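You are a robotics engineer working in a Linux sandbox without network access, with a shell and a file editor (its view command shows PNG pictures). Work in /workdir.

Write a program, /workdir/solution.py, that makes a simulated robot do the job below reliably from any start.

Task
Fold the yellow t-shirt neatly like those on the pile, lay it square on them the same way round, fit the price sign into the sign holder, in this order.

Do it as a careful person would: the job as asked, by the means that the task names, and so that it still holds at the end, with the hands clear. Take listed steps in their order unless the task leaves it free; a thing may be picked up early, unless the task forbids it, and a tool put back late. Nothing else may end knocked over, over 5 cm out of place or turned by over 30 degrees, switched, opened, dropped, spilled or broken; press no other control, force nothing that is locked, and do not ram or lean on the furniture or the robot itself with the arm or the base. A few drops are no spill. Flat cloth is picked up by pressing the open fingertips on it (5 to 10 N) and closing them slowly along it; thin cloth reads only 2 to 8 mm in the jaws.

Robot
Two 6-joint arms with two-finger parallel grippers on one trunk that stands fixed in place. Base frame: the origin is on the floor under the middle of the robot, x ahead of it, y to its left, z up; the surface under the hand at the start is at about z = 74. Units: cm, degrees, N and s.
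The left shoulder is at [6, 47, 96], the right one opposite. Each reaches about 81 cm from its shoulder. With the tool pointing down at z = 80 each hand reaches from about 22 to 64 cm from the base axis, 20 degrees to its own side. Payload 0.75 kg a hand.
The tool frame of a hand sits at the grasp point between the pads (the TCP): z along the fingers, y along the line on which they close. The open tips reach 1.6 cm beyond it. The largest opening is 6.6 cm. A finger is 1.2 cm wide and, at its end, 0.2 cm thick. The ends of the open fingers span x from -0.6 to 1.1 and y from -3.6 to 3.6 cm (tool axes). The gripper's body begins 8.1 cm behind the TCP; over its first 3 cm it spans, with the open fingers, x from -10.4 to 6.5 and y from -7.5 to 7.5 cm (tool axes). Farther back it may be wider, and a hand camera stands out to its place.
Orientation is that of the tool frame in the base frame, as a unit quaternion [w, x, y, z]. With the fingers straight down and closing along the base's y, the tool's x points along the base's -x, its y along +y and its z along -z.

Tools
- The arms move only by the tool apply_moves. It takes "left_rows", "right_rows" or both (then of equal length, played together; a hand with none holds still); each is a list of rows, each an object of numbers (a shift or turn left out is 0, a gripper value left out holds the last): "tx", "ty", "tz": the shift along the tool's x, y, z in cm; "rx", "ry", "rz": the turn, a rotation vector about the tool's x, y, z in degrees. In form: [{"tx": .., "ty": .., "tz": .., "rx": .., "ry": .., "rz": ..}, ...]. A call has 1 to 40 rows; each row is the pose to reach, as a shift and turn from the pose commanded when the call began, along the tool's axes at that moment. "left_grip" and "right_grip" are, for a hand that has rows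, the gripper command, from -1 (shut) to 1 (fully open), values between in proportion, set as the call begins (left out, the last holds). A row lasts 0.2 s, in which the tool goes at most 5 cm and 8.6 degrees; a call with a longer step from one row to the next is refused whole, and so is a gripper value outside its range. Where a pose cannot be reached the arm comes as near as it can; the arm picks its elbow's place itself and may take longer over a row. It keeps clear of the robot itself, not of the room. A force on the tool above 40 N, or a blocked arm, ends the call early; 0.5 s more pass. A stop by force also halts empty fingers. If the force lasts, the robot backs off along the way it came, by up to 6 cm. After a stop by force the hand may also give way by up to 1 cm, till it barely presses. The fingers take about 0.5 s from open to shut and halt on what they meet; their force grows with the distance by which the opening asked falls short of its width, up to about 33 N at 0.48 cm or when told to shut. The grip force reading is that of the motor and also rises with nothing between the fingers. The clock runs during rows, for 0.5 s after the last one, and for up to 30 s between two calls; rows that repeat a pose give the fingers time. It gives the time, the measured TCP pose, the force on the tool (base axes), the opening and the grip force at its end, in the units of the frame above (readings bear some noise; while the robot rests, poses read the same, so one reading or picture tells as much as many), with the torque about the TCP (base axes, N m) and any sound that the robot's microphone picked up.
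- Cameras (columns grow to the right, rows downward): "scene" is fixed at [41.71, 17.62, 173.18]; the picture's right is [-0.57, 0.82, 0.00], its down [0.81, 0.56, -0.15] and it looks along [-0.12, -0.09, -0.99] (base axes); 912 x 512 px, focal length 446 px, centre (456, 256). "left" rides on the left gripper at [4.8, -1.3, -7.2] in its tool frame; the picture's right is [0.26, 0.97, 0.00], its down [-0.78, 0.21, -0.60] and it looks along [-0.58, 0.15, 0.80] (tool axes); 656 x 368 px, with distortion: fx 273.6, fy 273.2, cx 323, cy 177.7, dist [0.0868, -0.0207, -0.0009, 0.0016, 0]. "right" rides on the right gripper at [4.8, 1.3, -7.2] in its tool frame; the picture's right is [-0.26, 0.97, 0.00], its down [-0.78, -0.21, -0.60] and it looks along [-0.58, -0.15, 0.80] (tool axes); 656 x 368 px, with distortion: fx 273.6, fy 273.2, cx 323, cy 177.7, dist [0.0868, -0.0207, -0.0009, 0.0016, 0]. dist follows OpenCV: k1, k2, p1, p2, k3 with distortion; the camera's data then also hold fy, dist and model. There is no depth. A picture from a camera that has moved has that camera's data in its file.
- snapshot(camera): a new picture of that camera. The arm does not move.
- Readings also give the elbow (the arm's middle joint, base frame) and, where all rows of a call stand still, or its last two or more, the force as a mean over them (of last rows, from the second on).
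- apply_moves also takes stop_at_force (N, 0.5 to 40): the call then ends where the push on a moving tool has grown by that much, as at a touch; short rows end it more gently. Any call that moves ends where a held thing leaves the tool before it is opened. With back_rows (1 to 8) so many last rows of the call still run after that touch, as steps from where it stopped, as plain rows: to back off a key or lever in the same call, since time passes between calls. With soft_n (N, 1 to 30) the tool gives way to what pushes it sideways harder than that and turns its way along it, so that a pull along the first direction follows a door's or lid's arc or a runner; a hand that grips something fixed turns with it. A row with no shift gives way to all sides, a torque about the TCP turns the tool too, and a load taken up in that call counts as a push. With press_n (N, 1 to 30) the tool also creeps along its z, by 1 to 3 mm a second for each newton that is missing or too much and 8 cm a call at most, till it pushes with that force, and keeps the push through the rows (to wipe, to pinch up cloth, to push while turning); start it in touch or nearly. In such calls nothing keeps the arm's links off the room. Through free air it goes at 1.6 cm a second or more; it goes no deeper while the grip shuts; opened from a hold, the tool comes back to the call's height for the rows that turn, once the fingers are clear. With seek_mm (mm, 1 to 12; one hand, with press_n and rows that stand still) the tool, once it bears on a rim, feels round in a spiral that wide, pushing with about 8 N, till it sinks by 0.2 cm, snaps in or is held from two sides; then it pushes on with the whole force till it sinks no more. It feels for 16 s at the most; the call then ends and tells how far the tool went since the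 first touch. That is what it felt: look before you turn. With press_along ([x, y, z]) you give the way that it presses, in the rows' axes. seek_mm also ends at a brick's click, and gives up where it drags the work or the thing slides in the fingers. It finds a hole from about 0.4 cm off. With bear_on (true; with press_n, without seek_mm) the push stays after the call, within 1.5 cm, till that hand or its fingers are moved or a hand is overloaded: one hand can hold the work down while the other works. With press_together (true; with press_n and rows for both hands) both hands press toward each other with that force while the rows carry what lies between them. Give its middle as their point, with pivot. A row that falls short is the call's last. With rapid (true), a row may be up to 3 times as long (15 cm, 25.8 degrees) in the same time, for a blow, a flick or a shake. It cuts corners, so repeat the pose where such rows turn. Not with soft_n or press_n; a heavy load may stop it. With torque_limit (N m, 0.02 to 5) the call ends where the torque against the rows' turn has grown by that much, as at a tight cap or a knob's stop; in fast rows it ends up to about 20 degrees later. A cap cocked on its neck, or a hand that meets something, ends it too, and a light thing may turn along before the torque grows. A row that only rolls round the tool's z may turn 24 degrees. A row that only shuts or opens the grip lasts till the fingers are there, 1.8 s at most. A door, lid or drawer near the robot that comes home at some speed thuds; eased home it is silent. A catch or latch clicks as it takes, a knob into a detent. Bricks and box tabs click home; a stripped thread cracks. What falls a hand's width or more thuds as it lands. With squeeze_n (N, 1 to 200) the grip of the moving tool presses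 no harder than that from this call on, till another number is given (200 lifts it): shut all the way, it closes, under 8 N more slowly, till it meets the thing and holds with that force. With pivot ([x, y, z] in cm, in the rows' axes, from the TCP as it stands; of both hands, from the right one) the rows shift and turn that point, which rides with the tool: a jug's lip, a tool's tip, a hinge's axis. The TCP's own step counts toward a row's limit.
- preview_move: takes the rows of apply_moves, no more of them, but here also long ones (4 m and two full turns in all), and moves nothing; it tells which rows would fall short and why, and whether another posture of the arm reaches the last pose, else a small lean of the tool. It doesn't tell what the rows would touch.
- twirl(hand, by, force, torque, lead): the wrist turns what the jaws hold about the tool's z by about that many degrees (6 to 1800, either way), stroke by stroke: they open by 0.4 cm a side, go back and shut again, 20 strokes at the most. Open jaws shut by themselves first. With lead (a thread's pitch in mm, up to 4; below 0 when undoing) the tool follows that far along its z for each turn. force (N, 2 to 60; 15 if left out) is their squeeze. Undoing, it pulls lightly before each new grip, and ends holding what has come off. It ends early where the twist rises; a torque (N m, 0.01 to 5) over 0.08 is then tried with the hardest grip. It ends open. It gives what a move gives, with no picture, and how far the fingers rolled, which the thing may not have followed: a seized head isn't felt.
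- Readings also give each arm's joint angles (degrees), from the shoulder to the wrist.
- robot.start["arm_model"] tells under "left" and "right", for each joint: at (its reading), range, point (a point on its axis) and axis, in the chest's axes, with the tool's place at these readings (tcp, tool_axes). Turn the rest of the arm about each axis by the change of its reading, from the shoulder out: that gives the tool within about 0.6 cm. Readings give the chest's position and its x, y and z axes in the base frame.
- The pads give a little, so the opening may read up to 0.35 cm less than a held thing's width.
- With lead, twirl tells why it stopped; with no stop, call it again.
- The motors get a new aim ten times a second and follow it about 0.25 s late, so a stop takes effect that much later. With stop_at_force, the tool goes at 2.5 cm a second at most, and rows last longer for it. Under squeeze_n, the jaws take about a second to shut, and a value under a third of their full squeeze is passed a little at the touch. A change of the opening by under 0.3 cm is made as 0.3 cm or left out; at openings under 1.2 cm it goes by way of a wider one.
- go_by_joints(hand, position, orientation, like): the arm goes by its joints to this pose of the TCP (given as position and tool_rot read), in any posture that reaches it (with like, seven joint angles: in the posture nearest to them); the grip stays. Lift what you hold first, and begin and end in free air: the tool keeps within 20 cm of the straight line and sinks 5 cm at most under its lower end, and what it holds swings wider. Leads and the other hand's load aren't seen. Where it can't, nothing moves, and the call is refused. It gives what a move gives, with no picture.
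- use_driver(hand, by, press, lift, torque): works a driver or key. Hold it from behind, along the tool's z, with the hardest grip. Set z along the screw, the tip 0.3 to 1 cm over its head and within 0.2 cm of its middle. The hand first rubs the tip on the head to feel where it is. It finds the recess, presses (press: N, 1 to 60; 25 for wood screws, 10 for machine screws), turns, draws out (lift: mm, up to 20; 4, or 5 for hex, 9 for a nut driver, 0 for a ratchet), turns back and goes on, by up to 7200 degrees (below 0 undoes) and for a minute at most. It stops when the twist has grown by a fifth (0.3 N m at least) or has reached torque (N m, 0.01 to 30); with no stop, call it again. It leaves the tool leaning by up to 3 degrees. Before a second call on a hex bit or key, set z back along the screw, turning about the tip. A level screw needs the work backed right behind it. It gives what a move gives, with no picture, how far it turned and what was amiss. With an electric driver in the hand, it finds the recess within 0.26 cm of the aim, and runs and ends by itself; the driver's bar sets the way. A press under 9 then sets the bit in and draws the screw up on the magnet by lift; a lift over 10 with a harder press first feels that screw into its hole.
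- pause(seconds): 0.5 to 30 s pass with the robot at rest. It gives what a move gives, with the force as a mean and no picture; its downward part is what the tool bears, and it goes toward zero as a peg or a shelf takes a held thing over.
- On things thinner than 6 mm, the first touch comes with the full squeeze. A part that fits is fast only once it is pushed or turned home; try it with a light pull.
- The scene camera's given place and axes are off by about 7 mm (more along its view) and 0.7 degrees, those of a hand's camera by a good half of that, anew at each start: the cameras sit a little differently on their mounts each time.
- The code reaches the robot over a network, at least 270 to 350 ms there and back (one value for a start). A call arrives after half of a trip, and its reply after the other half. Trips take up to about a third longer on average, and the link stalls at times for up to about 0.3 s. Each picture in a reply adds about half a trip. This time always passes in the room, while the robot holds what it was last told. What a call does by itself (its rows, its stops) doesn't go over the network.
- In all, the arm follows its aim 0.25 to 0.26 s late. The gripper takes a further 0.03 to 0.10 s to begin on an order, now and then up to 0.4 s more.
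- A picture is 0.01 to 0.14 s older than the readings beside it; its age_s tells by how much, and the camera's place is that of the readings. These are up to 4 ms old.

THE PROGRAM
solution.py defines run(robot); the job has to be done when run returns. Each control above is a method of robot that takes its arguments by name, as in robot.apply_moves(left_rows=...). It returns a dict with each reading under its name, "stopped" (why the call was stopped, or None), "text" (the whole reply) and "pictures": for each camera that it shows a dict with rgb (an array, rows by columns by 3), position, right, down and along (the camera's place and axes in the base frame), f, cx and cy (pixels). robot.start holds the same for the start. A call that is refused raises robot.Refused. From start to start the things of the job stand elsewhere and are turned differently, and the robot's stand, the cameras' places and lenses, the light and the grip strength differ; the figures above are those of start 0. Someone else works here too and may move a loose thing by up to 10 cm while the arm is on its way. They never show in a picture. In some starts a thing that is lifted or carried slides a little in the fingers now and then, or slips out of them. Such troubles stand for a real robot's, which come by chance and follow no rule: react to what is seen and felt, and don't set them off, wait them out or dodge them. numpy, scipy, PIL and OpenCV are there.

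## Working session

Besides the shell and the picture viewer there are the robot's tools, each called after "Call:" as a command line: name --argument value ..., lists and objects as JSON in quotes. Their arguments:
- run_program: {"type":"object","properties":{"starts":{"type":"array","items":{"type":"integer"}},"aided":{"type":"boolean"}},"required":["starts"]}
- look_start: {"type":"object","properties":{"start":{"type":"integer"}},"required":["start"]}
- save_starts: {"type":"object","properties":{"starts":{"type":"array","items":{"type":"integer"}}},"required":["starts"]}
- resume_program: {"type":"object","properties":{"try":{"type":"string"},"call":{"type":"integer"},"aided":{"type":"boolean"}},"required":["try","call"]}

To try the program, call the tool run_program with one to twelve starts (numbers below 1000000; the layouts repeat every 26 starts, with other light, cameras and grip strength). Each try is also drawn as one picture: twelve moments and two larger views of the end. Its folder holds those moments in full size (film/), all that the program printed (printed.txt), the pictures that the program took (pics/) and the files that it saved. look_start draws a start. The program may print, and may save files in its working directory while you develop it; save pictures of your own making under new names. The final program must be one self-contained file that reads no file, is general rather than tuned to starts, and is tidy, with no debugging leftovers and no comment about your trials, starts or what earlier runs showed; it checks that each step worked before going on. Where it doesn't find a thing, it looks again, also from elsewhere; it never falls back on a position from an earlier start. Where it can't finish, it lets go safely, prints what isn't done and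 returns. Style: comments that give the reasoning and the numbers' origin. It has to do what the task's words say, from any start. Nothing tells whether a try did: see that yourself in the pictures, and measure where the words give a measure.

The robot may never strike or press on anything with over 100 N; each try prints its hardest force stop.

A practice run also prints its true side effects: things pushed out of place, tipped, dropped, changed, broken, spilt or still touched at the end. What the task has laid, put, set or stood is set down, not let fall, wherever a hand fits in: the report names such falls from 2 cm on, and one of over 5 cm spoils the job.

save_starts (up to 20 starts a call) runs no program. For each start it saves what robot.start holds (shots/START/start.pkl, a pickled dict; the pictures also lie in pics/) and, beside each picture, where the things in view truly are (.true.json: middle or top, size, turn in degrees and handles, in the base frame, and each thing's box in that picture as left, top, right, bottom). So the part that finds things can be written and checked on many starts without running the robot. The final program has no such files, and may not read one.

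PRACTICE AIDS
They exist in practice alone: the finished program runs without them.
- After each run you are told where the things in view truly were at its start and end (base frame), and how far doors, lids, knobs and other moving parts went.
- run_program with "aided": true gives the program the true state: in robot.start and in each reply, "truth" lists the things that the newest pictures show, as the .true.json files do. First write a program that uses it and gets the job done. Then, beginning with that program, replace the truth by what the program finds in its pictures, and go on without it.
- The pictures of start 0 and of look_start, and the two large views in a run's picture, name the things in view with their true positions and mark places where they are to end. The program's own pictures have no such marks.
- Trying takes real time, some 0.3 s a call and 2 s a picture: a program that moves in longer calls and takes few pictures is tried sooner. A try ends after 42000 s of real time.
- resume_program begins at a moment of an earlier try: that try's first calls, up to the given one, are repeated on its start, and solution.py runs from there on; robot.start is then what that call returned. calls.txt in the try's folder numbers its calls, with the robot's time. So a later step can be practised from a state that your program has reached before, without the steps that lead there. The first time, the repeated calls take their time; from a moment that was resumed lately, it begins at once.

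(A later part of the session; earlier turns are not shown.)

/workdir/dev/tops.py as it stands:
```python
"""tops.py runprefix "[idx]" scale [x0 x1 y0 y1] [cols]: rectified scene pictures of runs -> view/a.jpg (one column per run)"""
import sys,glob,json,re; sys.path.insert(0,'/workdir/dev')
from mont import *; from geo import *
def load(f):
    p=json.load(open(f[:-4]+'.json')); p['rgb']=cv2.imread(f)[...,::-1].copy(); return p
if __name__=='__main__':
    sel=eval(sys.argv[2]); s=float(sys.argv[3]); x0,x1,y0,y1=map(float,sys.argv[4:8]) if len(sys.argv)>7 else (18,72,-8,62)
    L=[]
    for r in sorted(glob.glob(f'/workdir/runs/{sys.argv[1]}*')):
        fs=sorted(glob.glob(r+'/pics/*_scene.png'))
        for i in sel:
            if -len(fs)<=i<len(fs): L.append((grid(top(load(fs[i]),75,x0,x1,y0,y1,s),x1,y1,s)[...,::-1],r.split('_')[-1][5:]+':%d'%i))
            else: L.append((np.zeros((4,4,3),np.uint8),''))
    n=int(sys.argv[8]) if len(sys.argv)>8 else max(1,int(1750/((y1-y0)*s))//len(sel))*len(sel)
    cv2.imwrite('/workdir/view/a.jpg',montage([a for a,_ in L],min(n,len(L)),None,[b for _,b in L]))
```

```bash
cd /workdir && cat src/p4.py src/p6.py src/dev.py dev/e23.py
```

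```text
# ---------------------------------------------------------------- planning

def offsets(heading, aheads, lefts):
    """Offsets in a thing's frame as an array that can be added to many origins at once."""
    points = [way(heading) * ahead + way(heading + 90) * left for ahead in aheads for left in lefts]
    return np.reshape(points, (len(points), -1, 3))


def rotated(points, headings):
    return way(headings) * points[..., :1] + way(headings + 90) * points[..., 1:2]


def follow(pile, contacts, shifts, inertia):
    """The pile's origins and headings at five stages, as a point of it is moved by each shift.

    Moved off its middle it swings round; inertia (cm2) tells how little, as measured.
    """
    headings, stages = np.full(len(shifts), pile.heading), []
    for share in np.linspace(0.2, 1, 5):
        levers = rotated(contacts, headings)
        headings = headings + np.degrees(np.cross(levers, shifts / 5)[:, 2] / (inertia + np.sum(levers ** 2, 1)))
        stages.append((pile.to_base(contacts) + shifts * share - rotated(contacts, headings), headings))
    return stages


class Stroke(NamedTuple):
    """A straight move of one hand that takes the pile along, to that place."""
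    hand: str
    start: np.ndarray
    shift: np.ndarray
    heading: float
    pile: Place


class Room:
    """The table and what stands on it: tells where the shirt can be laid and pinched."""
    GRID = np.stack(np.meshgrid(np.arange(20.0, 72), np.arange(-25.0, 52), 0.0, indexing="ij"), -1).reshape(-1, 3)

    def __init__(self, view, holder, sign, pile):
        self.holder, (self.sign, self.sign_stands), self.pile = holder, sign, pile
        table = table_top(view)
        self.edge = Chart.POINTS[table][:, 0].min()
        self.unseen = ~view.sees(Chart.POINTS + UP * TABLE)
        self.off_table = ~table & ~self.unseen
        cloth = ndimage.binary_dilation(ndimage.binary_fill_holes(Chart.of(view, "cloth", TABLE) > 0.5), iterations=8)
        clutter = table & ~cloth & (Chart.of(view, "table", TABLE) < 0.3) & (self.to_pile(Chart.POINTS) > 2)
        clutter &= (self.to_holder(Chart.POINTS) > 3) & (self.to_sign(Chart.POINTS) > 4)
        clutter = ndimage.binary_opening(clutter, iterations=5)
        self.gaps = ndimage.distance_transform_edt(~clutter) * Chart.STEP if clutter.any() else np.full(table.shape, 99.0)

    def with_things(self, **places):
        room = copy.copy(self)
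        vars(room).update(places)
        return room

    def to_pile(self, points):
        return self.pile.outside(points, PILE_LONG, PILE_WIDE)

    def to_holder(self, points):
        return self.holder.outside(points, HOLDER_LONG, HOLDER_WIDE)

    def to_sign(self, points):
        return np.linalg.norm((points - self.sign.origin)[..., :2], axis=-1) - SIGN_WIDE / 2

    def to_clutter(self, points):
        return Chart.read(self.gaps, points)

    def height(self, points, margin=0.0):
        """The top of whatever is at these points, or within the margin of them."""
        return np.select([self.to_clutter(points) <= margin, self.to_sign(points) < margin,
                          self.to_pile(points) < margin, self.to_holder(points) < margin],
                         [TABLE + 10, TABLE + SIGN_HIGH, PILE_TOP, HOLDER_TOP], TABLE)

    def pinch_room(self, hand, points):
        """The room to spare (cm) for a pinch at these points; below 0 there is none."""
        surface = np.where(self.to_pile(points) < 0, PILE_TOP, TABLE)
        out = distance(hand, points)
        back = (SHOULDER[hand] - points) * vec(1, 1, 0) / out[..., None]
        best = -9.0
        for tilt in (0, 20, 30, 40, 47):
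            sin, cos = np.sin(np.radians(tilt)), np.cos(np.radians(tilt))
            z = surface + TIP * cos + 0.5 * sin
            spare = reach(z, tilt) + TIP * sin - out - 1.3
            for behind in (8.1, 11.1):            # the gripper's body, 6.5 cm deep, must clear things
                under = points + back * ((behind + TIP) * sin + 6.5 * cos)
                spare = np.where(z + behind * cos - 6.5 * sin < self.height(under, 2.5) + 1, -9, spare)
            best = np.maximum(best, spare)
        return np.minimum.reduce([best, np.abs(self.to_pile(points)) - 3.5, self.to_holder(points) - 4.5,
                                  self.to_sign(points) - 8, self.to_clutter(points) - 6,
                                  points[..., 0] - self.edge - 3, out - 24])

    def heap_place(self):
        """Where the heap's right sleeve should be pinched, with the heap to the left of it."""
        body = self.GRID + offsets(0, (-7, 7), (7, 14, 21))
        spare = np.minimum.reduce([self.pinch_room("right", self.GRID), self.pinch_room("left", self.GRID + way(80) * 21),
                                   self.to_pile(self.GRID) - 3.5, self.to_pile(body).min(0),
                                   self.to_holder(body).min(0), body[..., 0].min(0) - self.edge])
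        cost = np.linalg.norm(self.GRID - vec(self.edge + 12, 14, 0), axis=1) - 5 * np.minimum(spare, 3)
        return self.GRID[(cost + 30 * Chart.read(self.unseen, body).mean(0)).argmin()]

    def flat_place(self):
        """The cost of the best place for the spread shirt, and that place: the middle of its hem."""
        right_room = np.minimum(self.pinch_room("right", self.GRID), self.to_pile(self.GRID) - 3.5)
        seams, right_room, options = self.GRID[right_room > -2], right_room[right_room > -2], []
        for heading in range(-75, 21, 5):
            u, v = way(heading), way(heading + 90)
            hem = seams + v * SEAM - u * HALF
            body = hem + offsets(heading, (0, 7, 14, 22), (-16, -8, 0, 8, 16))
            overhang = self.edge - body[..., 0].min(0)
            spare = np.minimum.reduce([
                right_room, self.pinch_room("left", seams + 2 * SEAM * v), self.to_pile(body).min(0) - 1,
                self.to_holder(body).min(0) - 1, 8 - overhang, hem[:, 0] - self.edge - 3, body[..., 0].min(0) - 22,
                self.to_clutter(hem + offsets(heading, (0, 16, 32), (-20, 0, 20))).min(0) - 2,
                self.to_sign(hem + offsets(heading, (22, 31), (-SLEEVE, -10, 0))).min(0) - 8,
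                reach(108) - 1 - distance("right", hem - 3 * u - SLEEVE * v),
                reach(82) - distance("left", hem + 30 * u + SLEEVE * v)])
            cost = (-3 * np.minimum(spare, 2.5) - 10 * np.minimum(spare, 0) + 0.5 * np.maximum(overhang, 0)
                    + 6 * Chart.read(self.unseen, body).mean(0) + abs(heading) / 30)
            options.append((cost.min(), heading, Place(hem[cost.argmin()], heading)))
        return min(options)[::2]

    def doubled_cost(self):
        """How near the doubled shirt comes to other things as it is laid on the pile."""
        swept = Place(self.pile(*DOUBLED), self.pile.heading).to_base(combinations((-2, 8, 16, 24), range(-24, 25, 4), [0]))
        return 3 * max(3 - self.to_sign(swept).min(), 0) + max(1 - self.to_clutter(swept).min(), 0)

    @staticmethod
    def lay_cost(origins, headings):
        """How ill the hands would reach a pile at these places, to lay the shirt on it."""
        def spare(hand, ahead, left, longest):
            return longest - distance(hand, origins + rotated(vec(DOUBLED[0] + ahead, left), headings))

        spares = [spare("left", TRAIL, DOUBLED[1] + SEAM, reach(101)), spare("right", TRAIL, DOUBLED[1] - SEAM, reach(104))]
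        for hand, along in (("right", FAR_PINCH), ("left", NEAR_PINCH)):
            spares += [spare(hand, along, -8, reach(83, 55)), spare(hand, along, 11, reach(96.5)), spare(hand, along, -5, reach(116))]
        # An arm that comes along the crease is in the other hand's way.
        crossing = bearing("right", origins + rotated(vec(6, -CREASE), headings)) - headings
        least = np.minimum.reduce(spares)
        return np.maximum(1.5 - least, 0) + 6 * np.maximum(-least, 0) + np.maximum(22 - crossing, 0) ** 2 / 20

    def keeps_clear(self, stages):
        """Whether the pile passes these stages without meeting anything or leaving the table."""
        def gaps(origins, headings):
            rim = origins + np.vstack([offsets(headings, np.linspace(-11.4, 11.4, 9), (-9.4, 9.4)),
                                       offsets(headings, (-11.4, 11.4), np.linspace(-7, 7, 7))])
            return np.minimum.reduce([self.to_holder(rim), self.to_sign(rim) - 2, self.to_clutter(rim) - 1]).min(0)

        least = min(0.6, gaps(self.pile.origin, self.pile.heading)[0])
        origins, headings = stages[-1]
        on_table = ~Chart.read(self.off_table, origins + offsets(headings, (-8, 8), (-6, 6))).any(0)
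        return on_table & np.all([gaps(*stage) >= least for stage in stages], 0)

    def push_home(self, home):
        """The push on a side of the pile that brings it nearest to its home, or None.

        The fingers slide along a side with little friction, so pushes are square to it and short.
        """
        normals, asides, lengths = combinations((0, -90, 90), np.arange(-6, 6.1, 1), range(2, 8)).T
        inward, levers = self.pile.heading + normals, way(normals + 90) * asides[:, None]
        starts = self.pile.to_base(levers - way(normals) * vec(PILE_LONG, PILE_WIDE, 0) / 2)
        shifts = way(inward) * lengths[:, None]
        stages = follow(self.pile, levers, shifts, 75)
        origins, headings = stages[-1]
        misses = np.hypot(np.linalg.norm(origins - home.origin, axis=1), wrap(headings - home.heading) / 6)
        free, options = self.keeps_clear(stages), []
        for hand in HANDS:
            # The gripper's body clears the packet if it points at the side to within 35 degrees.
            tool = inward + np.clip(wrap(bearing(hand, starts) - inward), -35, 35)
            behind = starts - way(tool) * vec(3, 7, 12)[:, None, None]
            good = free & (distance(hand, starts + shifts - 15 * way(tool)) < 57.5) & (np.abs(wrap(tool - bearing(hand, starts))) < 45)
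            good &= (self.to_holder(behind[0]) > 1.5) & (self.to_sign(behind).min(0) > 6) & (self.to_clutter(behind).min(0) > 7)
            cost = np.where(good, misses + np.abs(asides) / 10, np.inf)
            k = cost.argmin()
            options.append((cost[k], Stroke(hand, starts[k], shifts[k], tool[k], Place(origins[k], headings[k]))))
        cost, stroke = min(options, key=lambda option: option[0])
        return stroke if cost < np.hypot(*home.gap(self.pile) / vec(1, 6)) - 0.3 else None

    def return_cost(self, home):
        """Grows with the number of pushes that take the pile home from here."""
        room = self
        for count in range(5):
            if home.near(room.pile, *MAY_STAY):
                return 1.2 * count
            stroke = room.push_home(home)
            if stroke is None:
                break
            room = room.with_things(pile=stroke.pile)
        return 30

    def plan(self, home):
        """The cost of the best plan, and its drag of the pile or None."""
        table = combinations(range(-6, 7, 3), (-5, -2.5, 0, 2.5, 5), [0], np.arange(-18, 5, 1.5), np.arange(-21, 19, 1.5), [0])
        contacts, shifts = table[:, :3], table[:, 3:]
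        stages, starts = follow(self.pile, contacts, shifts, 144), self.pile.to_base(contacts)
        origins, headings = stages[-1]
        outs = np.array([np.maximum(distance(hand, starts), distance(hand, starts + shifts)) for hand in HANDS])
        away = np.maximum(np.linalg.norm(origins - home.origin, axis=1) / MAY_STAY[0], np.abs(wrap(headings - home.heading)) / MAY_STAY[1])
        effort = (2 + 0.2 * np.linalg.norm(shifts, axis=1) + 0.15 * np.linalg.norm(contacts, axis=1) + 1.5 * (away > 0.85)
                  + 2 * np.maximum(outs.min(0) - 72, 0) + 99 * ~self.keeps_clear(stages))
        costs, plans = effort + self.lay_cost(origins, headings), [(self.lay_cost(self.pile.origin, self.pile.heading), None)]
        for _ in range(6):
            k = costs.argmin()
            hand = HANDS[outs[:, k].argmin()]
            plans.append((costs[k], Stroke(hand, starts[k], shifts[k], bearing(hand, starts[k]), Place(origins[k], headings[k]))))
            costs[np.linalg.norm(origins - origins[k], axis=1) < 3] = np.inf
        rated = []
        for cost, stroke in plans:
            room = self.with_things(pile=stroke.pile) if stroke else self
            rated.append((cost + room.flat_place()[0] + room.doubled_cost() + room.return_cost(home), stroke))
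        return min(rated, key=lambda plan: plan[0])

    def sign_aside(self):
        """A place for the sign that is out of the way: at the table's edge, to the holder's right."""
        return Place(vec(self.edge + 4.5, self.holder.origin[1] - 12, 0), self.holder.heading)

    # ------------------------------------------------------------ the sign

    def sign_grip(self, place):
        """The tool's turn for a sign at that place: in its plane, tipped just enough for the holder."""
        holder = self.room.holder
        tilt = next((tilt for tilt in range(0, 45, 5) if posture("right", holder(0, 0, 85), aim(holder.heading, tilt))[0] > 1), 45)
        return aim(nearest_turn(place.heading, holder.heading), tilt)

    def close_view(self, place):
        """The right hand's view of a place, from where its open fingers frame it."""
        turn = self.sign_grip(place)
        point = at(place.origin, 84.5) + 2 * unit(at(turn.apply([1, 0, 0]), 0))
        if np.linalg.norm(self.arms.pose("right")[0] - point) > 25:
            self.arms.go("right", leaned("right", at(point, 95), turn))
        self.arms.go("right", leaned("right", point + UP * 3, turn), jaws=6.6)
        self.arms.settle("right", (point, turn), tries=1, step=2, hold=1)
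        return self.hand_view("right")

    def refine(self, look, place):
        """A small thing's place as seen from close by, to a millimetre or two; None if it isn't there."""
        view = self.close_view(place)
        guesses = [Place(place(ahead, left), place.heading) for ahead in np.arange(-2, 2.1) for left in np.arange(-2, 2.1, 0.5)]
        found = fit(view, look, guesses, (0.6, 0.3, 0.15))
        seen, contrast = look[0].match(view, found, 0.3)
        log('REFINE', place, found, seen, contrast)  #DEV
        return found if seen > 0.5 and contrast > 0.28 else None

    def pick_sign(self):
        """Take the standing sign by its top. Gives its place, and its foot and turn in the tool's frame."""
        arms, room = self.arms, self.room
        for count in range(6):
            sign = self.refine(SIGN_LOOK, room.sign) if room.sign_stands else None
            if sign is not None:
                turn = self.sign_grip(sign)
                arms.settle("right", (sign(0, 0, 81.5), turn), tries=1, step=2, jaws=4)
                arms.go("right", (arms.aimed["right"][0] - UP * 3.1, turn), step=1.5)
                for _ in range(2):
                    arms.go("right", (arms.aimed["right"][0] + 0.8 * (sign(0, 0, 78.4) - arms.pose("right")[0]), turn), hold=1)
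                arms.set_jaws({"right": 0})
                if self.holds_sign():
                    point, turn = arms.pose("right")
                    upright = aim(heading_of(turn.apply([0, 1, 0])) - 90)
                    foot = sign(0, 0, TABLE) - point
                    foot -= upright.apply([0, 1, 0]) * (foot @ upright.apply([0, 1, 0]))     # the jaws centre it
                    return sign, turn.inv().apply(foot), turn.inv() * upright
                self.release(["right"], 5)
            self.find_sign_again()
        raise Trouble("the sign cannot be picked up")

    def holds_sign(self):
        return 0.7 < self.arms.opening("right") < 1.6

    def find_sign_again(self):
        room = self.room
        room.sign, room.sign_stands = self.find("sign", lambda view: find_sign(view, room.holder),
                                                room.sign.origin, room.holder(-10), room.holder(10))

    def sign_pose(self, place, z, grip, lean=Rot.identity()):
        """The tool's pose that puts the held sign's foot at that place and height."""
        foot, upright = grip
        turn = lean * aim(nearest_turn(place.heading, self.room.holder.heading)) * upright.inv()
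        return at(place.origin, z) - turn.apply(foot), turn

    def raise_sign(self):
        """Lift the sign just clear of the holder, so that it can't fall far."""
        point, turn = self.arms.aimed["right"]
        self.arms.go("right", (point + UP * 4.5, turn), step=2.5)

    def set_sign_down(self, place, grip):
        arms = self.arms
        arms.go("right", self.sign_pose(place, HOLDER_TOP + 2, grip), step=3)
        arms.settle("right", self.sign_pose(place, TABLE + 0.8, grip), tries=1, step=1.5)
        arms.play({"right": [arms.aimed["right"]] * 5}, **arms.pressing("right", 3))
        self.release(["right"], 5)

    def move_sign(self, place):
        """Stand the sign at another place on the table."""
        for _ in range(3):
            _, *grip = self.pick_sign()
            self.raise_sign()
            self.set_sign_down(place, grip)
            self.room.sign = place
            self.find_sign_again()
            if np.linalg.norm(self.room.sign.origin - place.origin) < 4:
                return

    def insert_sign(self, slot, grip):
        """Lead the sign into the slot by one corner, which finds it from half a slot's width off.
        True if it has sunk to the slot's floor."""
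        arms = self.arms

        def pose(ahead, left, z, lean):
            lean = Rot.from_rotvec(-lean * (10 * slot.left + 7 * slot.ahead), degrees=True)
            return self.sign_pose(Place(slot(ahead, left), slot.heading), z, grip, lean)

        arms.settle("right", pose(0.5, -0.6, HOLDER_TOP + 1.3, 1), tries=2, step=3)
        if not self.holds_sign():
            return False
        arms.play({"right": [arms.aimed["right"]] * 8}, **arms.pressing("right", 4))
        for ahead, left, lean in ((0.5, 0.7, 1), (-0.3, 0.4, 1), (0, 0, 0)):
            point, turn = pose(ahead, left, 0, lean)
            arms.go("right", (at(point, arms.aimed["right"][0][2]), turn), step=0.2, hold=4, **arms.pressing("right", 4))
        arms.play({"right": [arms.aimed["right"]] * 5}, **arms.pressing("right", 8))
        point, turn = arms.pose("right")
        log('FOOT', point + turn.apply(grip[0]))  #DEV
        return self.holds_sign() and (point + turn.apply(grip[0]))[2] < (SLOT_FLOOR + HOLDER_TOP) / 2

    def fit_sign(self):
        room = self.room
        for _ in range(4):
            slot = self.refine(HOLDER_LOOK, room.holder) or room.holder
            sign, *grip = self.pick_sign()
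            self.raise_sign()
            if self.insert_sign(slot, grip):
                self.release(["right"], 5)
                self.close_view(slot)  #DEV
                self.arms.park()
                return
            if self.holds_sign():
                self.raise_sign()
                self.set_sign_down(sign, grip)
            self.find_sign_again()
        raise Trouble("the sign does not go into its holder")

import time, pickle, sys
_F=open('log.txt','w'); _T0=time.time(); _N=[0]
def log(*a): print(*[np.round(x,2) if isinstance(x,(np.ndarray,float)) else x for x in a],file=_F,flush=True)
Place.__repr__=lambda s:'(%.1f %.1f h%.1f)'%(s.origin[0],s.origin[1],s.heading)
def _note(s,hands):
    L=s.reply; f=sys._getframe(1)
    while isinstance(f.f_locals.get('self'),Arms) and f.f_code.co_name not in('park',): f=f.f_back
    extra=[l[:150] for l in L['text'].split('\n') if l and not l.startswith(('clock','left_','right_','chest','stops so far')) and 'joints allow' not in l]
    log(f"[{_N[0]} {f.f_code.co_name} t={L['clock']} w={time.time()-_T0:.0f}]",' | '.join(f"{h[0]} {np.round(L[h+'_position'],1)} e{np.round(s.lag(h),1)} F{np.round(L[h+'_ft_force']).astype(int)} o{L[h+'_opening']} g{L[h+'_grip_force']} q{np.round(L[h+'_joint angles'][3:]).astype(int)}" for h in hands),extra or '')
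Arms.note=_note
def balls(q): return np.array([(0,0,.8,q[0]),(0,0,-2,q[1]),(0,0,-5,q[2])]+[(0,y,-q[3],q[4]) for y in np.linspace(-q[5],q[5],5)]+[(-q[6],y,-q[7],q[8]) for y in(-1,1)]+[(-5,0,-11,q[9]),(q[10],0,-q[11],q[12])]+[(0,0,-z,q[13]) for z in(13,16,19,22)])
BS=[balls([.8,1.5,2.2,9.5,2,5.5,8.2,8.5,2.5,2,4.5,9,2,3.]),balls([0.8,1.2,2.1,8.4,1.5,5.1,8.4,11.,1.2,1.9,4.2,9.,1.7,4.9])]
def gap(a,b):
    return min((np.linalg.norm((a[0]+a[1].apply(B[:,:3]))[:,None]-(b[0]+b[1].apply(B[:,:3])),axis=-1)-B[:,3][:,None]-B[:,3]).min() for B in BS)
_play=Arms.play
def play(self,rows,*a,**k):
    for h,p in rows.items():
        m=min(posture(h,*q)[0] for q in p)
        if m<0: log('   REACH',_N[0]+1,h,round(m,1))
    n=len(next(iter(rows.values()))); g=[gap(*[rows[h][i] if h in rows else self.aimed[h] for h in HANDS]) for i in range(0,n,2)]
    if min(g)<1: log('   GAP',_N[0]+1,round(min(g),1),int(np.argmin(g))*2,n)
    return _play(self,rows,*a,**k)
Arms.play=play
TRUTH={}
class Spy:
    def __init__(s,r): s.r=r; s.start=r.start; s.Refused=r.Refused; s.keep(r.start); s.saved=[]; s.last=r.start
    def keep(s,res):
        T={}
        for t in res.get('truth') or []: T.setdefault(t['name'],[]).append(t)
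        TRUTH.update(T); return T
    def __getattr__(s,k):
        def f(**a):
            res=getattr(s.r,k)(**a); _N[0]+=1
            if 'left_position' in res: s.last=res
            if k=='snapshot':
                T=s.keep(res); s.saved.append({'n':_N[0],'camera':a['camera'],'truth':T,**{q:v for q,v in s.last.items() if q not in('pictures','truth','text')}}); pickle.dump(s.saved,open('snaps.pkl','wb'))
                log('  snap',_N[0],a['camera'],*([('own',t['own_corners'],t['neck'],t['top_z']) for t in T.get('yellow t-shirt',[])] if a['camera']=='scene' else [(t['centre'],t['yaw'],t['tilt']) for t in T.get('price sign',[])]),*[(t['centre'][:2],t['yaw']+90) for t in T.get('folded yellow t-shirt',[])])
            return res
        return f
def run(robot):
    try: main(Spy(robot))
    except Exception as e:
        import traceback; log(traceback.format_exc()); print('EXC',repr(e)[:200])
def cheat(self,spots,cloth):
    t=TRUTH.get('yellow t-shirt')
    if t:
        o=np.array(t[0]['own_corners'])*vec(1,1,0); log('TIPS %.1f %.1f'%(np.linalg.norm(spots['right']-o[2]),np.linalg.norm(spots['left']-o[3])))
    return spots
Job.cheat=cheat
def rel(P):
    t=TRUTH.get('yellow t-shirt')
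    if not t: return
    t=t[0]; c=P.to_own(np.array(t['corners']))[:,:2]; c=c[np.argsort(np.arctan2(c[:,1],c[:,0]))]
    log('   REL',P.to_own(np.array(t['own_corners']+[t['neck']]))[:,:2].ravel().round(1).tolist(),c.ravel().round(1).tolist(),t['top_z'])
def state(j,tag,P=None):
    v=next(j.views()); log('STATE',tag,TRUTH.get('yellow t-shirt',[0])[0])
    if P: rel(P)
    return v
VARIANTS=[(0,-5.5,(10.8,16.5)),(3,-5.5,(10.8,15.5)),(1.5,-9,(10.8,16)),(1.5,-5.5,(10.8,16))]
def main(robot):
    j=Job(robot); j.arms.park(); j.calibrate(); j.survey(); room=j.room
    cost,stroke=room.plan(j.home)
    if room.with_things(sign=room.sign_aside()).plan(j.home)[0]<cost-4:
        j.move_sign(room.sign_aside()); cost,stroke=room.plan(j.home)
    if stroke: j.place_heap(stroke.pile)
    j.bring_pile()
    try:
        hem=j.spread(); fold=j.double(hem); j.lay(fold)
        v=state(j,'laid',room.pile); log('STACK',room.pile,find_pile(v,room.pile,STACK_LOOK))
        j.return_pile(); state(j,'home',room.pile)
    except Trouble as e:
        log('TROUBLE',e); print(e); j.arms.set_jaws(dict.fromkeys(HANDS,4)); j.arms.park()
    j.fit_sign(); state(j,'end')
```

```bash
cd /workdir && cat src/p5.py
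```

```text
# ---------------------------------------------------------------- the job

SIDES = {"left": 1, "right": -1}
HELD = 0.08                     # cloth in the jaws reads 0.2 cm or more, empty jaws 0.03 at most


class Grip(NamedTuple):
    """A pinch of cloth: where, the hand's heading, the jaws' opening, the way to more cloth, and
    the least tilt of the hand."""
    spot: np.ndarray
    heading: float
    jaws: float
    inward: np.ndarray
    tilt: float = 0.0


class Job:
    def __init__(self, robot):
        self.robot, self.arms = robot, Arms(robot)
        self.camera_error = ()
        self.room = self.home = self.last_view = None
        self.heap_moved = False

    # ------------------------------------------------------------ looking

    def picture(self, camera):
        return self.robot.snapshot(camera=camera)["pictures"][camera]

    def scene(self):
        return View(self.picture("scene"), *self.camera_error)

    def hand_view(self, hand):
        picture = self.picture(hand)
        (read, read_turn), (true, true_turn) = self.arms.reading(hand), self.arms.pose(hand)
        turn, lens = true_turn * read_turn.inv(), np.array(picture["position"]) - read
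        return View(picture, true + turn.apply(lens) - read - lens, turn)

    def views(self, *spots):
        """The scene with the hands out of it; then, if more is asked for, each spot from a hand."""
        self.arms.park()
        self.last_view = self.scene()
        yield self.last_view
        for spot in spots:
            hand = min(HANDS, key=lambda hand: distance(hand, spot))
            # The camera sees past the fingers best some 20 cm ahead of a hand held this high.
            out = way(bearing(hand, spot)) * max(distance(hand, spot) - 20, 24)
            self.arms.go(hand, radial(hand, at(SHOULDER[hand] + out, 112), 10), jaws=6.6, hold=2)
            view = self.hand_view(hand)
            self.arms.park()
            yield view

    def search(self, finder, *spots):
        return next((found for found in map(finder, self.views(*spots)) if found is not None), None)

    def find(self, what, finder, *spots):
        found = self.search(finder, *spots)
        if found is None:
            raise Trouble(f"the {what} is not to be seen")
        return found

    def disturbed(self):
        """Whether there now is cloth where the last look showed bare table: someone has moved it."""
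        bare = ndimage.binary_erosion(Chart.of(self.last_view, "table", TABLE) > 0.5, iterations=3)
        view = self.scene()
        # The darkest sides of the arms may take on any hue.
        area = np.sum(bare & (Chart.of(view, "cloth", TABLE) > 0.5) & (Chart.of(view, "light", TABLE) > -0.5)) * Chart.STEP ** 2
        log('DISTURBED', area)  #DEV
        return area > 12

    def calibrate(self):
        """Show the shut fingertips to the scene camera, to make arms and camera agree."""
        arms, picture = self.arms, self.picture("scene")
        empty, sightings = View(picture), []
        # Wrists bent down and up by turns, which tells the forearm's error from the waist's.
        for count, (z, dx, dy, least) in enumerate([(104, 8, 10, 30), (104, -4, 10, 30), (94, -4, 10, 85), (94, 8, 10, 85),
                                                    (98, 2, 14, 85), (108, 2, 7, 60)]):
            if count >= 4 and all(sum(seen[0] == hand for seen in sightings) >= 3 for hand in HANDS):
                break
            axis = empty.axes[2]
            middle = np.clip(empty.position + axis * (z - empty.position[2]) / axis[2], (36, -6, z), (46, 12, z))
            poses = {}
            for hand, side in SIDES.items():
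                point = middle + vec(dx, dy * side, 0)
                # Seen from less than 60 degrees off its length, the gripper hides its fingertips.
                tilts = [tilt for tilt in range(least, 90, 5)
                         if aim(bearing(hand, point), tilt).apply(UP) @ unit(point - empty.position) < 0.5]
                poses[hand] = leaned(hand, point, aim(bearing(hand, point), min(tilts, default=90)))
            arms.move({hand: [pose] for hand, pose in poses.items()}, dict.fromkeys(HANDS, 0), hold=2)
            view = self.scene()
            for hand in HANDS:
                point, turn = arms.reading(hand)
                tip = point + TIP * turn.apply(UP)
                offset = fingertip_offset(view, empty, tip, turn.apply(UP))
                if offset is not None:
                    sightings.append((hand, (point, turn), view.project(tip + offset)))
        self.camera_error, errors = fit_errors(picture, sightings)
        log('CAL', len(sightings), self.camera_error[0], self.camera_error[1].as_rotvec(degrees=True), *errors.values())  #DEV
        for hand in HANDS:
            arms.set_errors(hand, errors[hand])

    def survey(self):
        """Find the holder, the sign and the pile, and map the table."""
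        ahead = [vec(x, y, 0) for x in (40, 60) for y in (-15, 15)]
        holder = self.find("sign holder", find_holder, *ahead)
        sign = self.find("sign", lambda view: find_sign(view, holder), holder(-10), holder(-10, -12), holder(10))
        self.home = self.find("pile", find_pile, *ahead[::-1])
        self.room = Room(self.last_view, holder, sign, self.home)
        log('SURVEY', holder, sign, self.home, 'edge', self.room.edge)  #DEV

    def check_things(self):
        """Note where pile and sign are in the last view, in case someone has moved them."""
        room, view = self.room, self.last_view
        sign, pile = find_sign(view, room.holder), find_pile(view, room.pile)
        if sign:
            room.sign, room.sign_stands = sign
        if pile and not pile.near(room.pile, 1.5, 8):
            log('PILE MOVED', room.pile, pile)  #DEV
            self.home = Place(self.home.origin + pile.origin - room.pile.origin,
                              self.home.heading + pile.heading - room.pile.heading)
            room.pile = pile

    def hover(self, points):
        """Bring the hands over these points. False if things were moved since the last look."""
        self.arms.move({hand: [radial(hand, at(point, 93))] for hand, point in points.items()})
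        return not self.disturbed()

    def look_again(self):
        next(self.views())
        self.check_things()

    # ------------------------------------------------------------ the pile

    def drag(self, hand, start, shift, turn, jaws):
        """Press the open fingertips on something and draw it along by friction, turning it."""
        arms, heading = self.arms, bearing(hand, start + shift / 2)
        steps = [(start + shift * share, heading + turn * (share - 0.5)) for share in np.linspace(0, 1, 7)]
        tilt = next((tilt for tilt in range(10, 47, 3) if all(posture(hand, *touching(*step, tilt))[0] > 1 for step in steps)), 47)
        poses = [touching(*step, tilt) for step in steps]
        arms.touch_down({hand: poses[0]}, {hand: jaws})
        arms.play({hand: [arms.aimed[hand]] * 6}, **arms.pressing(hand, 8))
        off = arms.aimed[hand][0] - poses[0][0]
        arms.go(hand, *[(point + off, rotation) for point, rotation in poses[1:]], step=1, hold=1, **arms.pressing(hand, 8))
        arms.lift([hand], 8)

    def bring_pile(self):
        """Draw the pile to where both hands reach it."""
        room = self.room
        for _ in range(5):
            cost, stroke = room.plan(self.home)
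            log('PLAN', cost, stroke)  #DEV
            if stroke is None:
                return
            if self.hover({stroke.hand: stroke.start}):
                self.drag(stroke.hand, at(stroke.start, PILE_TOP), stroke.shift, stroke.pile.heading - room.pile.heading, 6.6)
                room.pile = self.find("pile", lambda view: find_pile(view, stroke.pile), stroke.pile.origin)
                log('PILE want', stroke.pile, 'got', room.pile, room.lay_cost(room.pile.origin, room.pile.heading))  #DEV
                if room.lay_cost(room.pile.origin, room.pile.heading) < 2.5:
                    return
            else:
                self.look_again()
        raise Trouble("the pile does not come within reach")

    def return_pile(self):
        """Push the pile home by its lowest shirt; pressing on top would only shift the new one."""
        arms, room = self.arms, self.room
        for _ in range(6):
            stroke = None if self.home.near(room.pile, *MAY_STAY) else room.push_home(self.home)
            if stroke is None:
                break
            log('PUSH', stroke)  #DEV
            hand, along = stroke.hand, unit(stroke.shift)
            length = np.linalg.norm(stroke.shift) + 0.5      # the soft arm ends about that short
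            points = [at(stroke.start + along * s, TABLE + 1.3) for s in (*np.linspace(-3.5, length, 5), length - 2.5)]
            poses = [touching(point, *level(hand, point, stroke.heading, 25)) for point in points]
            if not self.hover({hand: points[0]}):
                room.pile = self.find("pile", lambda view: find_pile(view, room.pile, STACK_LOOK), room.pile.origin)
                continue
            arms.go(hand, leaned(hand, poses[0][0] + UP * 9, poses[0][1]), jaws=0)
            arms.settle(hand, poses[0], tries=1, step=2)
            sag = at(vec(0, 0), arms.aimed[hand][0][2] - poses[0][0][2])
            arms.go(hand, *[(point + sag, turn) for point, turn in poses[1:]], step=1)
            arms.lift([hand], 10)
            room.pile = self.find("pile", lambda view: find_pile(view, stroke.pile, STACK_LOOK), stroke.pile.origin)
            log('PILE want', stroke.pile, 'got', room.pile, 'home', self.home)  #DEV
        if not self.home.near(room.pile, 4.5, 28):
            raise Trouble("the pile is not back in its place")

    # ------------------------------------------------------------ the shirt

    def find_shirt(self):
        """The points that the loose shirt covers, from a view that shows all of it."""
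        def whole(view):
            cloth = loose_cloth(view, self.room.pile)
            return cloth if cloth is not None and whole_in_view(view, cloth) else None

        self.look_again()
        part = loose_cloth(self.last_view, self.room.pile)
        if part is not None and whole_in_view(self.last_view, part):
            return part
        spots = [] if part is None else [part.mean(0)]
        return self.find("shirt", whole, *spots, vec(52, 35, 0), vec(42, 22, 0), vec(60, 20, 0))

    def slide_heap(self, middle, spots, goal):
        """Slide the heap by its top till the right sleeve's spot is at the goal, the other left of it."""
        arms = self.arms
        turn = Rot.from_euler("z", wrap(80 - heading_of(spots["left"] - spots["right"])), degrees=True)
        point, lean = radial("left", at(middle, TABLE + 2.6))
        arms.go("left", (point + UP * 6, lean), (point, lean), jaws=6.6, step=3)
        arms.set_jaws({"left": 0})
        end = leaned("left", at(goal + turn.apply(middle - spots["right"]), TABLE + 3.5), turn * aim(bearing("left", point)))
        for _ in range(3):                        # the loose folds give, which the robot reports as a loss
            if arms.go("left", end, step=3):
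                break
        arms.set_jaws({"left": 4.3})
        arms.lift(["left"], 14)

    def tow(self, spot, goal):
        """Draw a sleeve's end over the table with the left hand."""
        self.pinch({"left": Grip(spot, bearing("left", spot), 4, -way(bearing("left", spot)))})
        turn = self.arms.aimed["left"][1]
        self.carry({"left": [leaned("left", at(point, TABLE + 3.5), turn) for point in (spot, goal)]}, step=2)
        self.release(["left"], 3)

    def place_heap(self, pile):
        """Get the heap clear of a pile at that place, and both sleeves' ends within reach. Gives these."""
        for count in range(5):
            cloth = self.find_shirt()
            # As first found, the right cuff stands open, and its top seems to stick out farthest.
            room, (right, left) = self.room.with_things(pile=pile), sleeve_ends(cloth, 0 if self.heap_moved else -25)
            spots = {"right": right + 1.5 * unit(left - right), "left": left + 2.2 * unit(right - left)}
            spare, goal = min(room.pinch_room(hand, spot) for hand, spot in spots.items()), room.heap_place()
            miss = np.linalg.norm(spots["right"] - goal)
            log('HEAP', len(cloth) / 16, cloth.mean(0), *spots.values(), spare, room.to_pile(cloth).min(), goal)  #DEV
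            spots = self.cheat(spots, cloth)  #DEV
            if (spare > -0.7 * count and room.to_pile(cloth).min() > -count) or miss < 2:
                return spots
            if self.heap_moved and room.pinch_room("left", spots["right"]) > -2 and miss < 16:
                if self.hover({"left": spots["right"]}):
                    self.tow(spots["right"], goal)
            elif self.hover({"left": cloth.mean(0)}):
                self.slide_heap(cloth.mean(0), spots, goal)
                self.heap_moved = True
        raise Trouble("the shirt's sleeves do not come within reach")

    def pinch(self, grips, force=6):
        """Press the open fingertips on the cloth and shut them along it, hand after hand.
        Gives the headings that the hands came to have."""
        arms, headings = self.arms, {}
        for _ in range(3):
            poses = {}
            for hand, grip in grips.items():
                spot = at(grip.spot, self.room.height(grip.spot) + 0.3)
                headings[hand], tilt = level(hand, spot, grip.heading, grip.tilt)
                poses[hand] = touching(spot, headings[hand], tilt)
            arms.touch_down(poses, {hand: grip.jaws for hand, grip in grips.items()})
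            for hand in grips:
                arms.play({hand: [arms.aimed[hand]] * 5}, **arms.pressing(hand, force))
                arms.set_jaws({hand: 1.3}, **arms.pressing(hand, force))
                # Only a plain call shuts the jaws with their full force.
                point, turn = arms.aimed[hand]
                arms.play({hand: [(point - 0.3 * UP, turn)]}, {hand: 0})
            # After a miss the fingers try again farther in.
            grips = {hand: grip._replace(spot=grip.spot + 1.2 * grip.inward)
                     for hand, grip in grips.items() if arms.opening(hand) < HELD}
            if not grips:
                return headings
        raise Trouble("the fingers get no hold of the cloth")

    def check_hold(self, hands=HANDS):
        if any(self.arms.opening(hand) < HELD for hand in hands):
            raise Trouble("the shirt slipped from the fingers")

    def carry(self, routes, **options):
        """Move the hands with the cloth in them."""
        self.arms.move(routes, **options)
        self.check_hold(routes)
        # The soft arms trail by up to 5 cm.
        if any(np.linalg.norm(self.arms.pose(hand)[0] - poses[-1][0]) > 7 for hand, poses in routes.items()):
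            raise Trouble("the arms do not get through with the shirt")

    def lead(self, stages, pose):
        """Carry cloth through stages, each a point for each hand's fingertips. What a hand misses
        at one stage is made up for at the next, so that both keep level with each other."""
        arms, extra = self.arms, dict.fromkeys(HANDS, 0)
        for stage in stages:
            self.carry({hand: [pose(hand, point + extra[hand])] for hand, point in stage.items()}, step=2.5)
            extra = {hand: np.clip(extra[hand] + point - arms.tip(hand), -3.5, 3.5) for hand, point in stage.items()}
            log('   miss', *[arms.tip(hand) - point for hand, point in stage.items()])  #DEV

    def release(self, hands, jaws):
        self.arms.set_jaws(dict.fromkeys(hands, jaws))
        self.arms.lift(hands, 9, step=3)

    def spread(self):
        """Hang the shirt by its sleeves' ends, shake it out and lay it down face up."""
        arms, room = self.arms, self.room
        for _ in range(4):
            spots = self.place_heap(room.pile)
            if self.hover(spots):
                break
        across = unit(spots["left"] - spots["right"])
        self.pinch({hand: Grip(spots[hand], heading_of(across), 4, -side * across) for hand, side in SIDES.items()})
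        # The heap's bulk lies on the shoulders, and would wrap round them if they were lifted
        # straight up. Drawn ahead, low and taut, they come out from under it. The right hand has
        # to clear the pile.
        line = Place(spots["left"], -12)
        span = np.linalg.norm(spots["left"] - spots["right"])
        self.carry({"left": [carrying("left", line(ahead, 0, z), 15) for ahead, z in ((1, 79), (8, 82), (18, 88), (18, 96))],
                    "right": [carrying("right", line(ahead, -width, z), 15)
                              for ahead, width, z in ((1, span, 87), (8, span / 2 + 18, 89), (18, 42, 91), (18, 43, 96))]}, step=3)
        self.scene()  #DEV
        _, hem = room.flat_place()
        log('FLAT PLAN', hem)  #DEV

        def routes(*path):
            points = {hand: [hem(ahead, SLEEVE * side, z) for ahead, z in path] for hand, side in SIDES.items()}
            return {hand: [carrying(hand, at(point, max(point[2], room.height(point, 3) + 4)), 15) for point in points[hand]]
                    for hand in HANDS}

        self.carry(routes((12, 117)))
        arms.play(routes(*[(ahead, 117) for ahead in (16, 18, 14, 9, 6, 10, 15, 18, 14, 10, 7, 5, 4, 3)]), rapid=True)
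        self.carry(routes((0, 115)), hold=5)
        self.scene()  #DEV
        # The hem, 33 cm under the hands, lands first; then they go ahead as fast as they sink.
        self.carry(routes((-3, 109), (-1.5, 106.5), (5, 102.5), (26, 83), (29, 80)), step=3)
        self.release(HANDS, 4)
        return Place(hem(HALF), hem.heading)

    def double(self, line):
        """Lift the shirt by its side seams, at that line across it, and lay it down doubled."""
        room = self.room
        for _ in range(4):
            line = self.search(lambda view: find_flat(view, line), line(-10))
            if line is None:
                raise Trouble("the shirt does not lie spread out")
            self.check_things()
            spots = {hand: line(0, SEAM * side) for hand, side in SIDES.items()}
            if self.hover(spots):
                break
        headings = self.pinch({hand: Grip(spots[hand], line.heading + 90, 3.5, -side * line.left) for hand, side in SIDES.items()})
        fold = Place(room.pile(*DOUBLED), room.pile.heading)
        log('DOUBLED PLAN', fold)  #DEV

        def pose(hand, place, along, z):
            if hand == "right":                   # at the end of its reach when it pinched
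                return carrying(hand, place(along, -SEAM, z), 15)
            # The left side comes down beside the pile.
            point = place(along, SEAM, z - 2)
            return carrying(hand, point, 0, headings[hand] + place.heading - line.heading - bearing(hand, point))

        def routes(place, *path):
            return {hand: [pose(hand, place, along, PILE_TOP + z) for along, z in path] for hand in HANDS}

        # Both halves must hang free, although a rising arm trails by 5 cm.
        self.carry(routes(line, (3, 11), (6, 34)), step=3.5)
        self.carry(routes(fold, (TRAIL, 32)), step=3.5, hold=3)
        self.scene()  #DEV
        # The fold drops 2.6 cm behind the fingers.
        self.carry(routes(fold, (TRAIL, 21), (TRAIL - 6, 17), (5.1, 5), (2.6, 3.5)), step=2.5)
        self.release(HANDS, 3.5)
        return fold

    def lay(self, fold):
        """Hang the doubled shirt from its right crease and lay it on the pile in a Z."""
        pile = self.room.pile
        for _ in range(4):
            fold = self.search(lambda view: find_doubled(view, fold), fold(11))
            if fold is None:
                raise Trouble("the shirt does not lie neatly doubled")
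            # The left hand's fingers would slide off the pile's end.
            near = max(NEAR_PINCH, -9.2 - pile.to_own(fold.origin)[0])
            spots = {"right": fold(FAR_PINCH, -CREASE), "left": fold(near, -CREASE)}
            if self.hover(spots):
                break
        # The jaws close across the crease, which forms it. Fingers that both rest on the top sheets
        # leave the hem behind; so the right hand is turned till one rests beyond the shoulder.
        headings = self.pinch({"right": Grip(spots["right"], fold.heading + 33, 5, -fold.ahead, 35),
                               "left": Grip(spots["left"], fold.heading - 15, 4, fold.ahead, 45)})
        along = {hand: fold.to_own(self.arms.tip(hand))[0] for hand in HANDS}
        log('HELD AT', *[fold.to_own(self.arms.tip(hand)) for hand in HANDS])  #DEV

        def pose(hand, point):
            # A hand that twisted would pleat the cloth.
            return carrying(hand, point, 35 if hand == "right" else 50, headings[hand] - bearing(hand, point))

        def stages(*path, up=0):
            return [{hand: pile(along[hand] - 10.7, left, PILE_TOP + z + up * (hand == "left") * min(z / 16, 1)) for hand in HANDS} for left, z in path]

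        self.carry({hand: [pose(hand, at(self.arms.pose(hand)[0], PILE_TOP + 13))] for hand in HANDS}, step=2.5, hold=1)
        for k, (up, first, turn) in enumerate(VARIANTS):
            log('VARIANT', up, first, turn)  #DEV
            hang = stages((-1, 25), (first, 43))
            self.carry({hand: [pose(hand, stage[hand]) for stage in hang] for hand in HANDS}, step=3.5, hold=2)
            # The left sleeve and flap go down leftward, the front back over them, the right flap under it.
            self.lead(stages((first, 38), (first, 34), (first + 3.5, 29.5), (first / 2 + 5, 25), (7, 20.5), turn, turn, up=up), pose)
            self.scene()  #DEV
            self.lead(stages((3, 11), (-5, 5), (-7.4, 2.8), (-7.4, 2.8), up=up), pose)
            self.scene(); rel(pile)  #DEV
        self.release(HANDS, 2.5)
```

```bash
cd /workdir && cat dev/tag.py && grep -E "^(VARIANT|   REL|HELD AT|DOUBLED|FLAT|TROUBLE)" runs/032_start2/log.txt | cut -c1-220; ls runs | tail -14; python3 dev/tag.py 032 "0 2 3 19" "^DOUBLED \(@0;^VARIANT 1.5 -9@-1;^STATE laid@0" 6 38 78 -26 24 6 79
```

```text
"""tag.py run "starts" "PATTERN@k;PATTERN@k+d" scale x0 x1 y0 y1 [cols] [z]: scene picture last taken before the k-th line matching PATTERN (d pictures later)"""
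import sys,glob,re; sys.path.insert(0,'/workdir/dev')
from tops import *
run=sys.argv[1]; s=float(sys.argv[4]); x0,x1,y0,y1=map(float,sys.argv[5:9]); L=[]; specs=sys.argv[3].split(';'); z=float(sys.argv[10]) if len(sys.argv)>10 else 75
for n in sys.argv[2].split():
    d=f'/workdir/runs/{run}_start{n}'; fs=sorted(glob.glob(d+'/pics/*_scene.png')); lines=open(d+'/log.txt').read().split('\n')
    cnt=np.cumsum([bool(re.match(r'  snap \d+ scene',l)) for l in lines]); off=len(fs)-1-cnt[-1]
    for sp in specs:
        pat,k=sp.split('@'); k,_,dd=k.partition(':'); hits=[i for i,l in enumerate(lines) if re.search(pat,l)] if pat else [len(lines)-1]
        try: i=cnt[hits[int(k)]]+off+int(dd or 0); L.append((grid(top(load(fs[i]),z,x0,x1,y0,y1,s),x1,y1,s)[...,::-1],n+':'+fs[i][-13:-10]))
        except IndexError: L.append((np.zeros((4,4,3),np.uint8),''))
cv2.imwrite('/workdir/view/a.jpg',montage([a for a,_ in L],int(sys.argv[9]) if len(sys.argv)>9 else len(specs),None,[b for _,b in L]))
FLAT PLAN (39.5 35.2 h-55.0)
FLAT (52.3 16.9 h-55.0) (43.1 36.8 h-57.8) 1.0 0.74984336 1.0 [26.12  1.69 27.32  3.4 ]
DOUBLED PLAN (44.6 -2.2 h-2.2)
DOUBLED (44.6 -2.2 h-2.2) (44.7 -1.1 h-2.2) [0.07 1.1 ] -2.47 1.0 0.35411146
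HELD AT [ 2.66 -8.98 79.42] [19.52 -8.64 79.21]
VARIANT 0 -5.5 (10.8, 16.5)
   REL [11.9, 0.2, 8.7, -7.7, 2.6, 1.8, 3.7, -0.6, 11.2, -0.1] [-7.9, -8.5, 11.5, -7.2, 13.1, 8.1, -9.5, 6.9] 82.0
VARIANT 3 -5.5 (10.8, 15.5)
   REL [9.8, 1.1, 8.6, -7.8, 1.5, 1.4, -0.3, -0.7, 10.9, -0.2] [-8.4, -8.9, 11.5, -7.3, 11.9, 8.4, -9.5, 9.9] 81.9
VARIANT 1.5 -9 (10.8, 16)
   REL [12.0, -0.7, 8.7, -7.7, 1.0, 1.1, 1.3, -4.6, 11.4, -0.2] [-8.3, -8.4, 11.5, -7.3, 12.6, 7.9, -7.8, 8.1] 82.2
VARIANT 1.5 -5.5 (10.8, 16)
   REL [12.6, 0.1, 8.6, -7.7, 1.7, 1.3, 3.2, -2.8, 12.0, -0.7] [-8.2, -8.5, 11.5, -7.3, 12.7, 7.5, -6.9, 8.0] 82.6
   REL [12.6, 0.1, 8.5, -7.8, 1.8, 1.4, 3.2, -2.8, 12.1, -0.5] [-8.4, -8.7, 11.9, -8.4, 12.8, 7.6, -6.8, 8.4] 82.5
   REL [12.9, 0.1, 9.1, -7.9, 2.0, 1.1, 3.5, -3.1, 12.4, -0.6] [-7.8, -9.4, 12.4, -8.5, 12.9, 7.6, -6.9, 7.8] 82.4
031_start7
031_start9
032_start0
032_start13
032_start17
032_start18
032_start2
032_start20
032_start22
032_start23
032_start25
032_start5
032_start8
032_start9Traceback (most recent call last):
  File "/workdir/dev/tag.py", line 6, in <module>
    d=f'/workdir/runs/{run}_start{n}'; fs=sorted(glob.glob(d+'/pics/*_scene.png')); lines=open(d+'/log.txt').read().split('\n')
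                                                                                          ~~~~^^^^^^^^^^^^^^
FileNotFoundError: [Errno 2] No such file or directory: '/workdir/runs/032_start3/log.txt'
```

```bash
cd /workdir && python3 dev/tag.py 032 "0 2 8 9" "^DOUBLED \(@0;^VARIANT 1.5 -9@-1;^STATE laid@0" 9 38 78 -28 22 3 79
```

```text
(no output)
```

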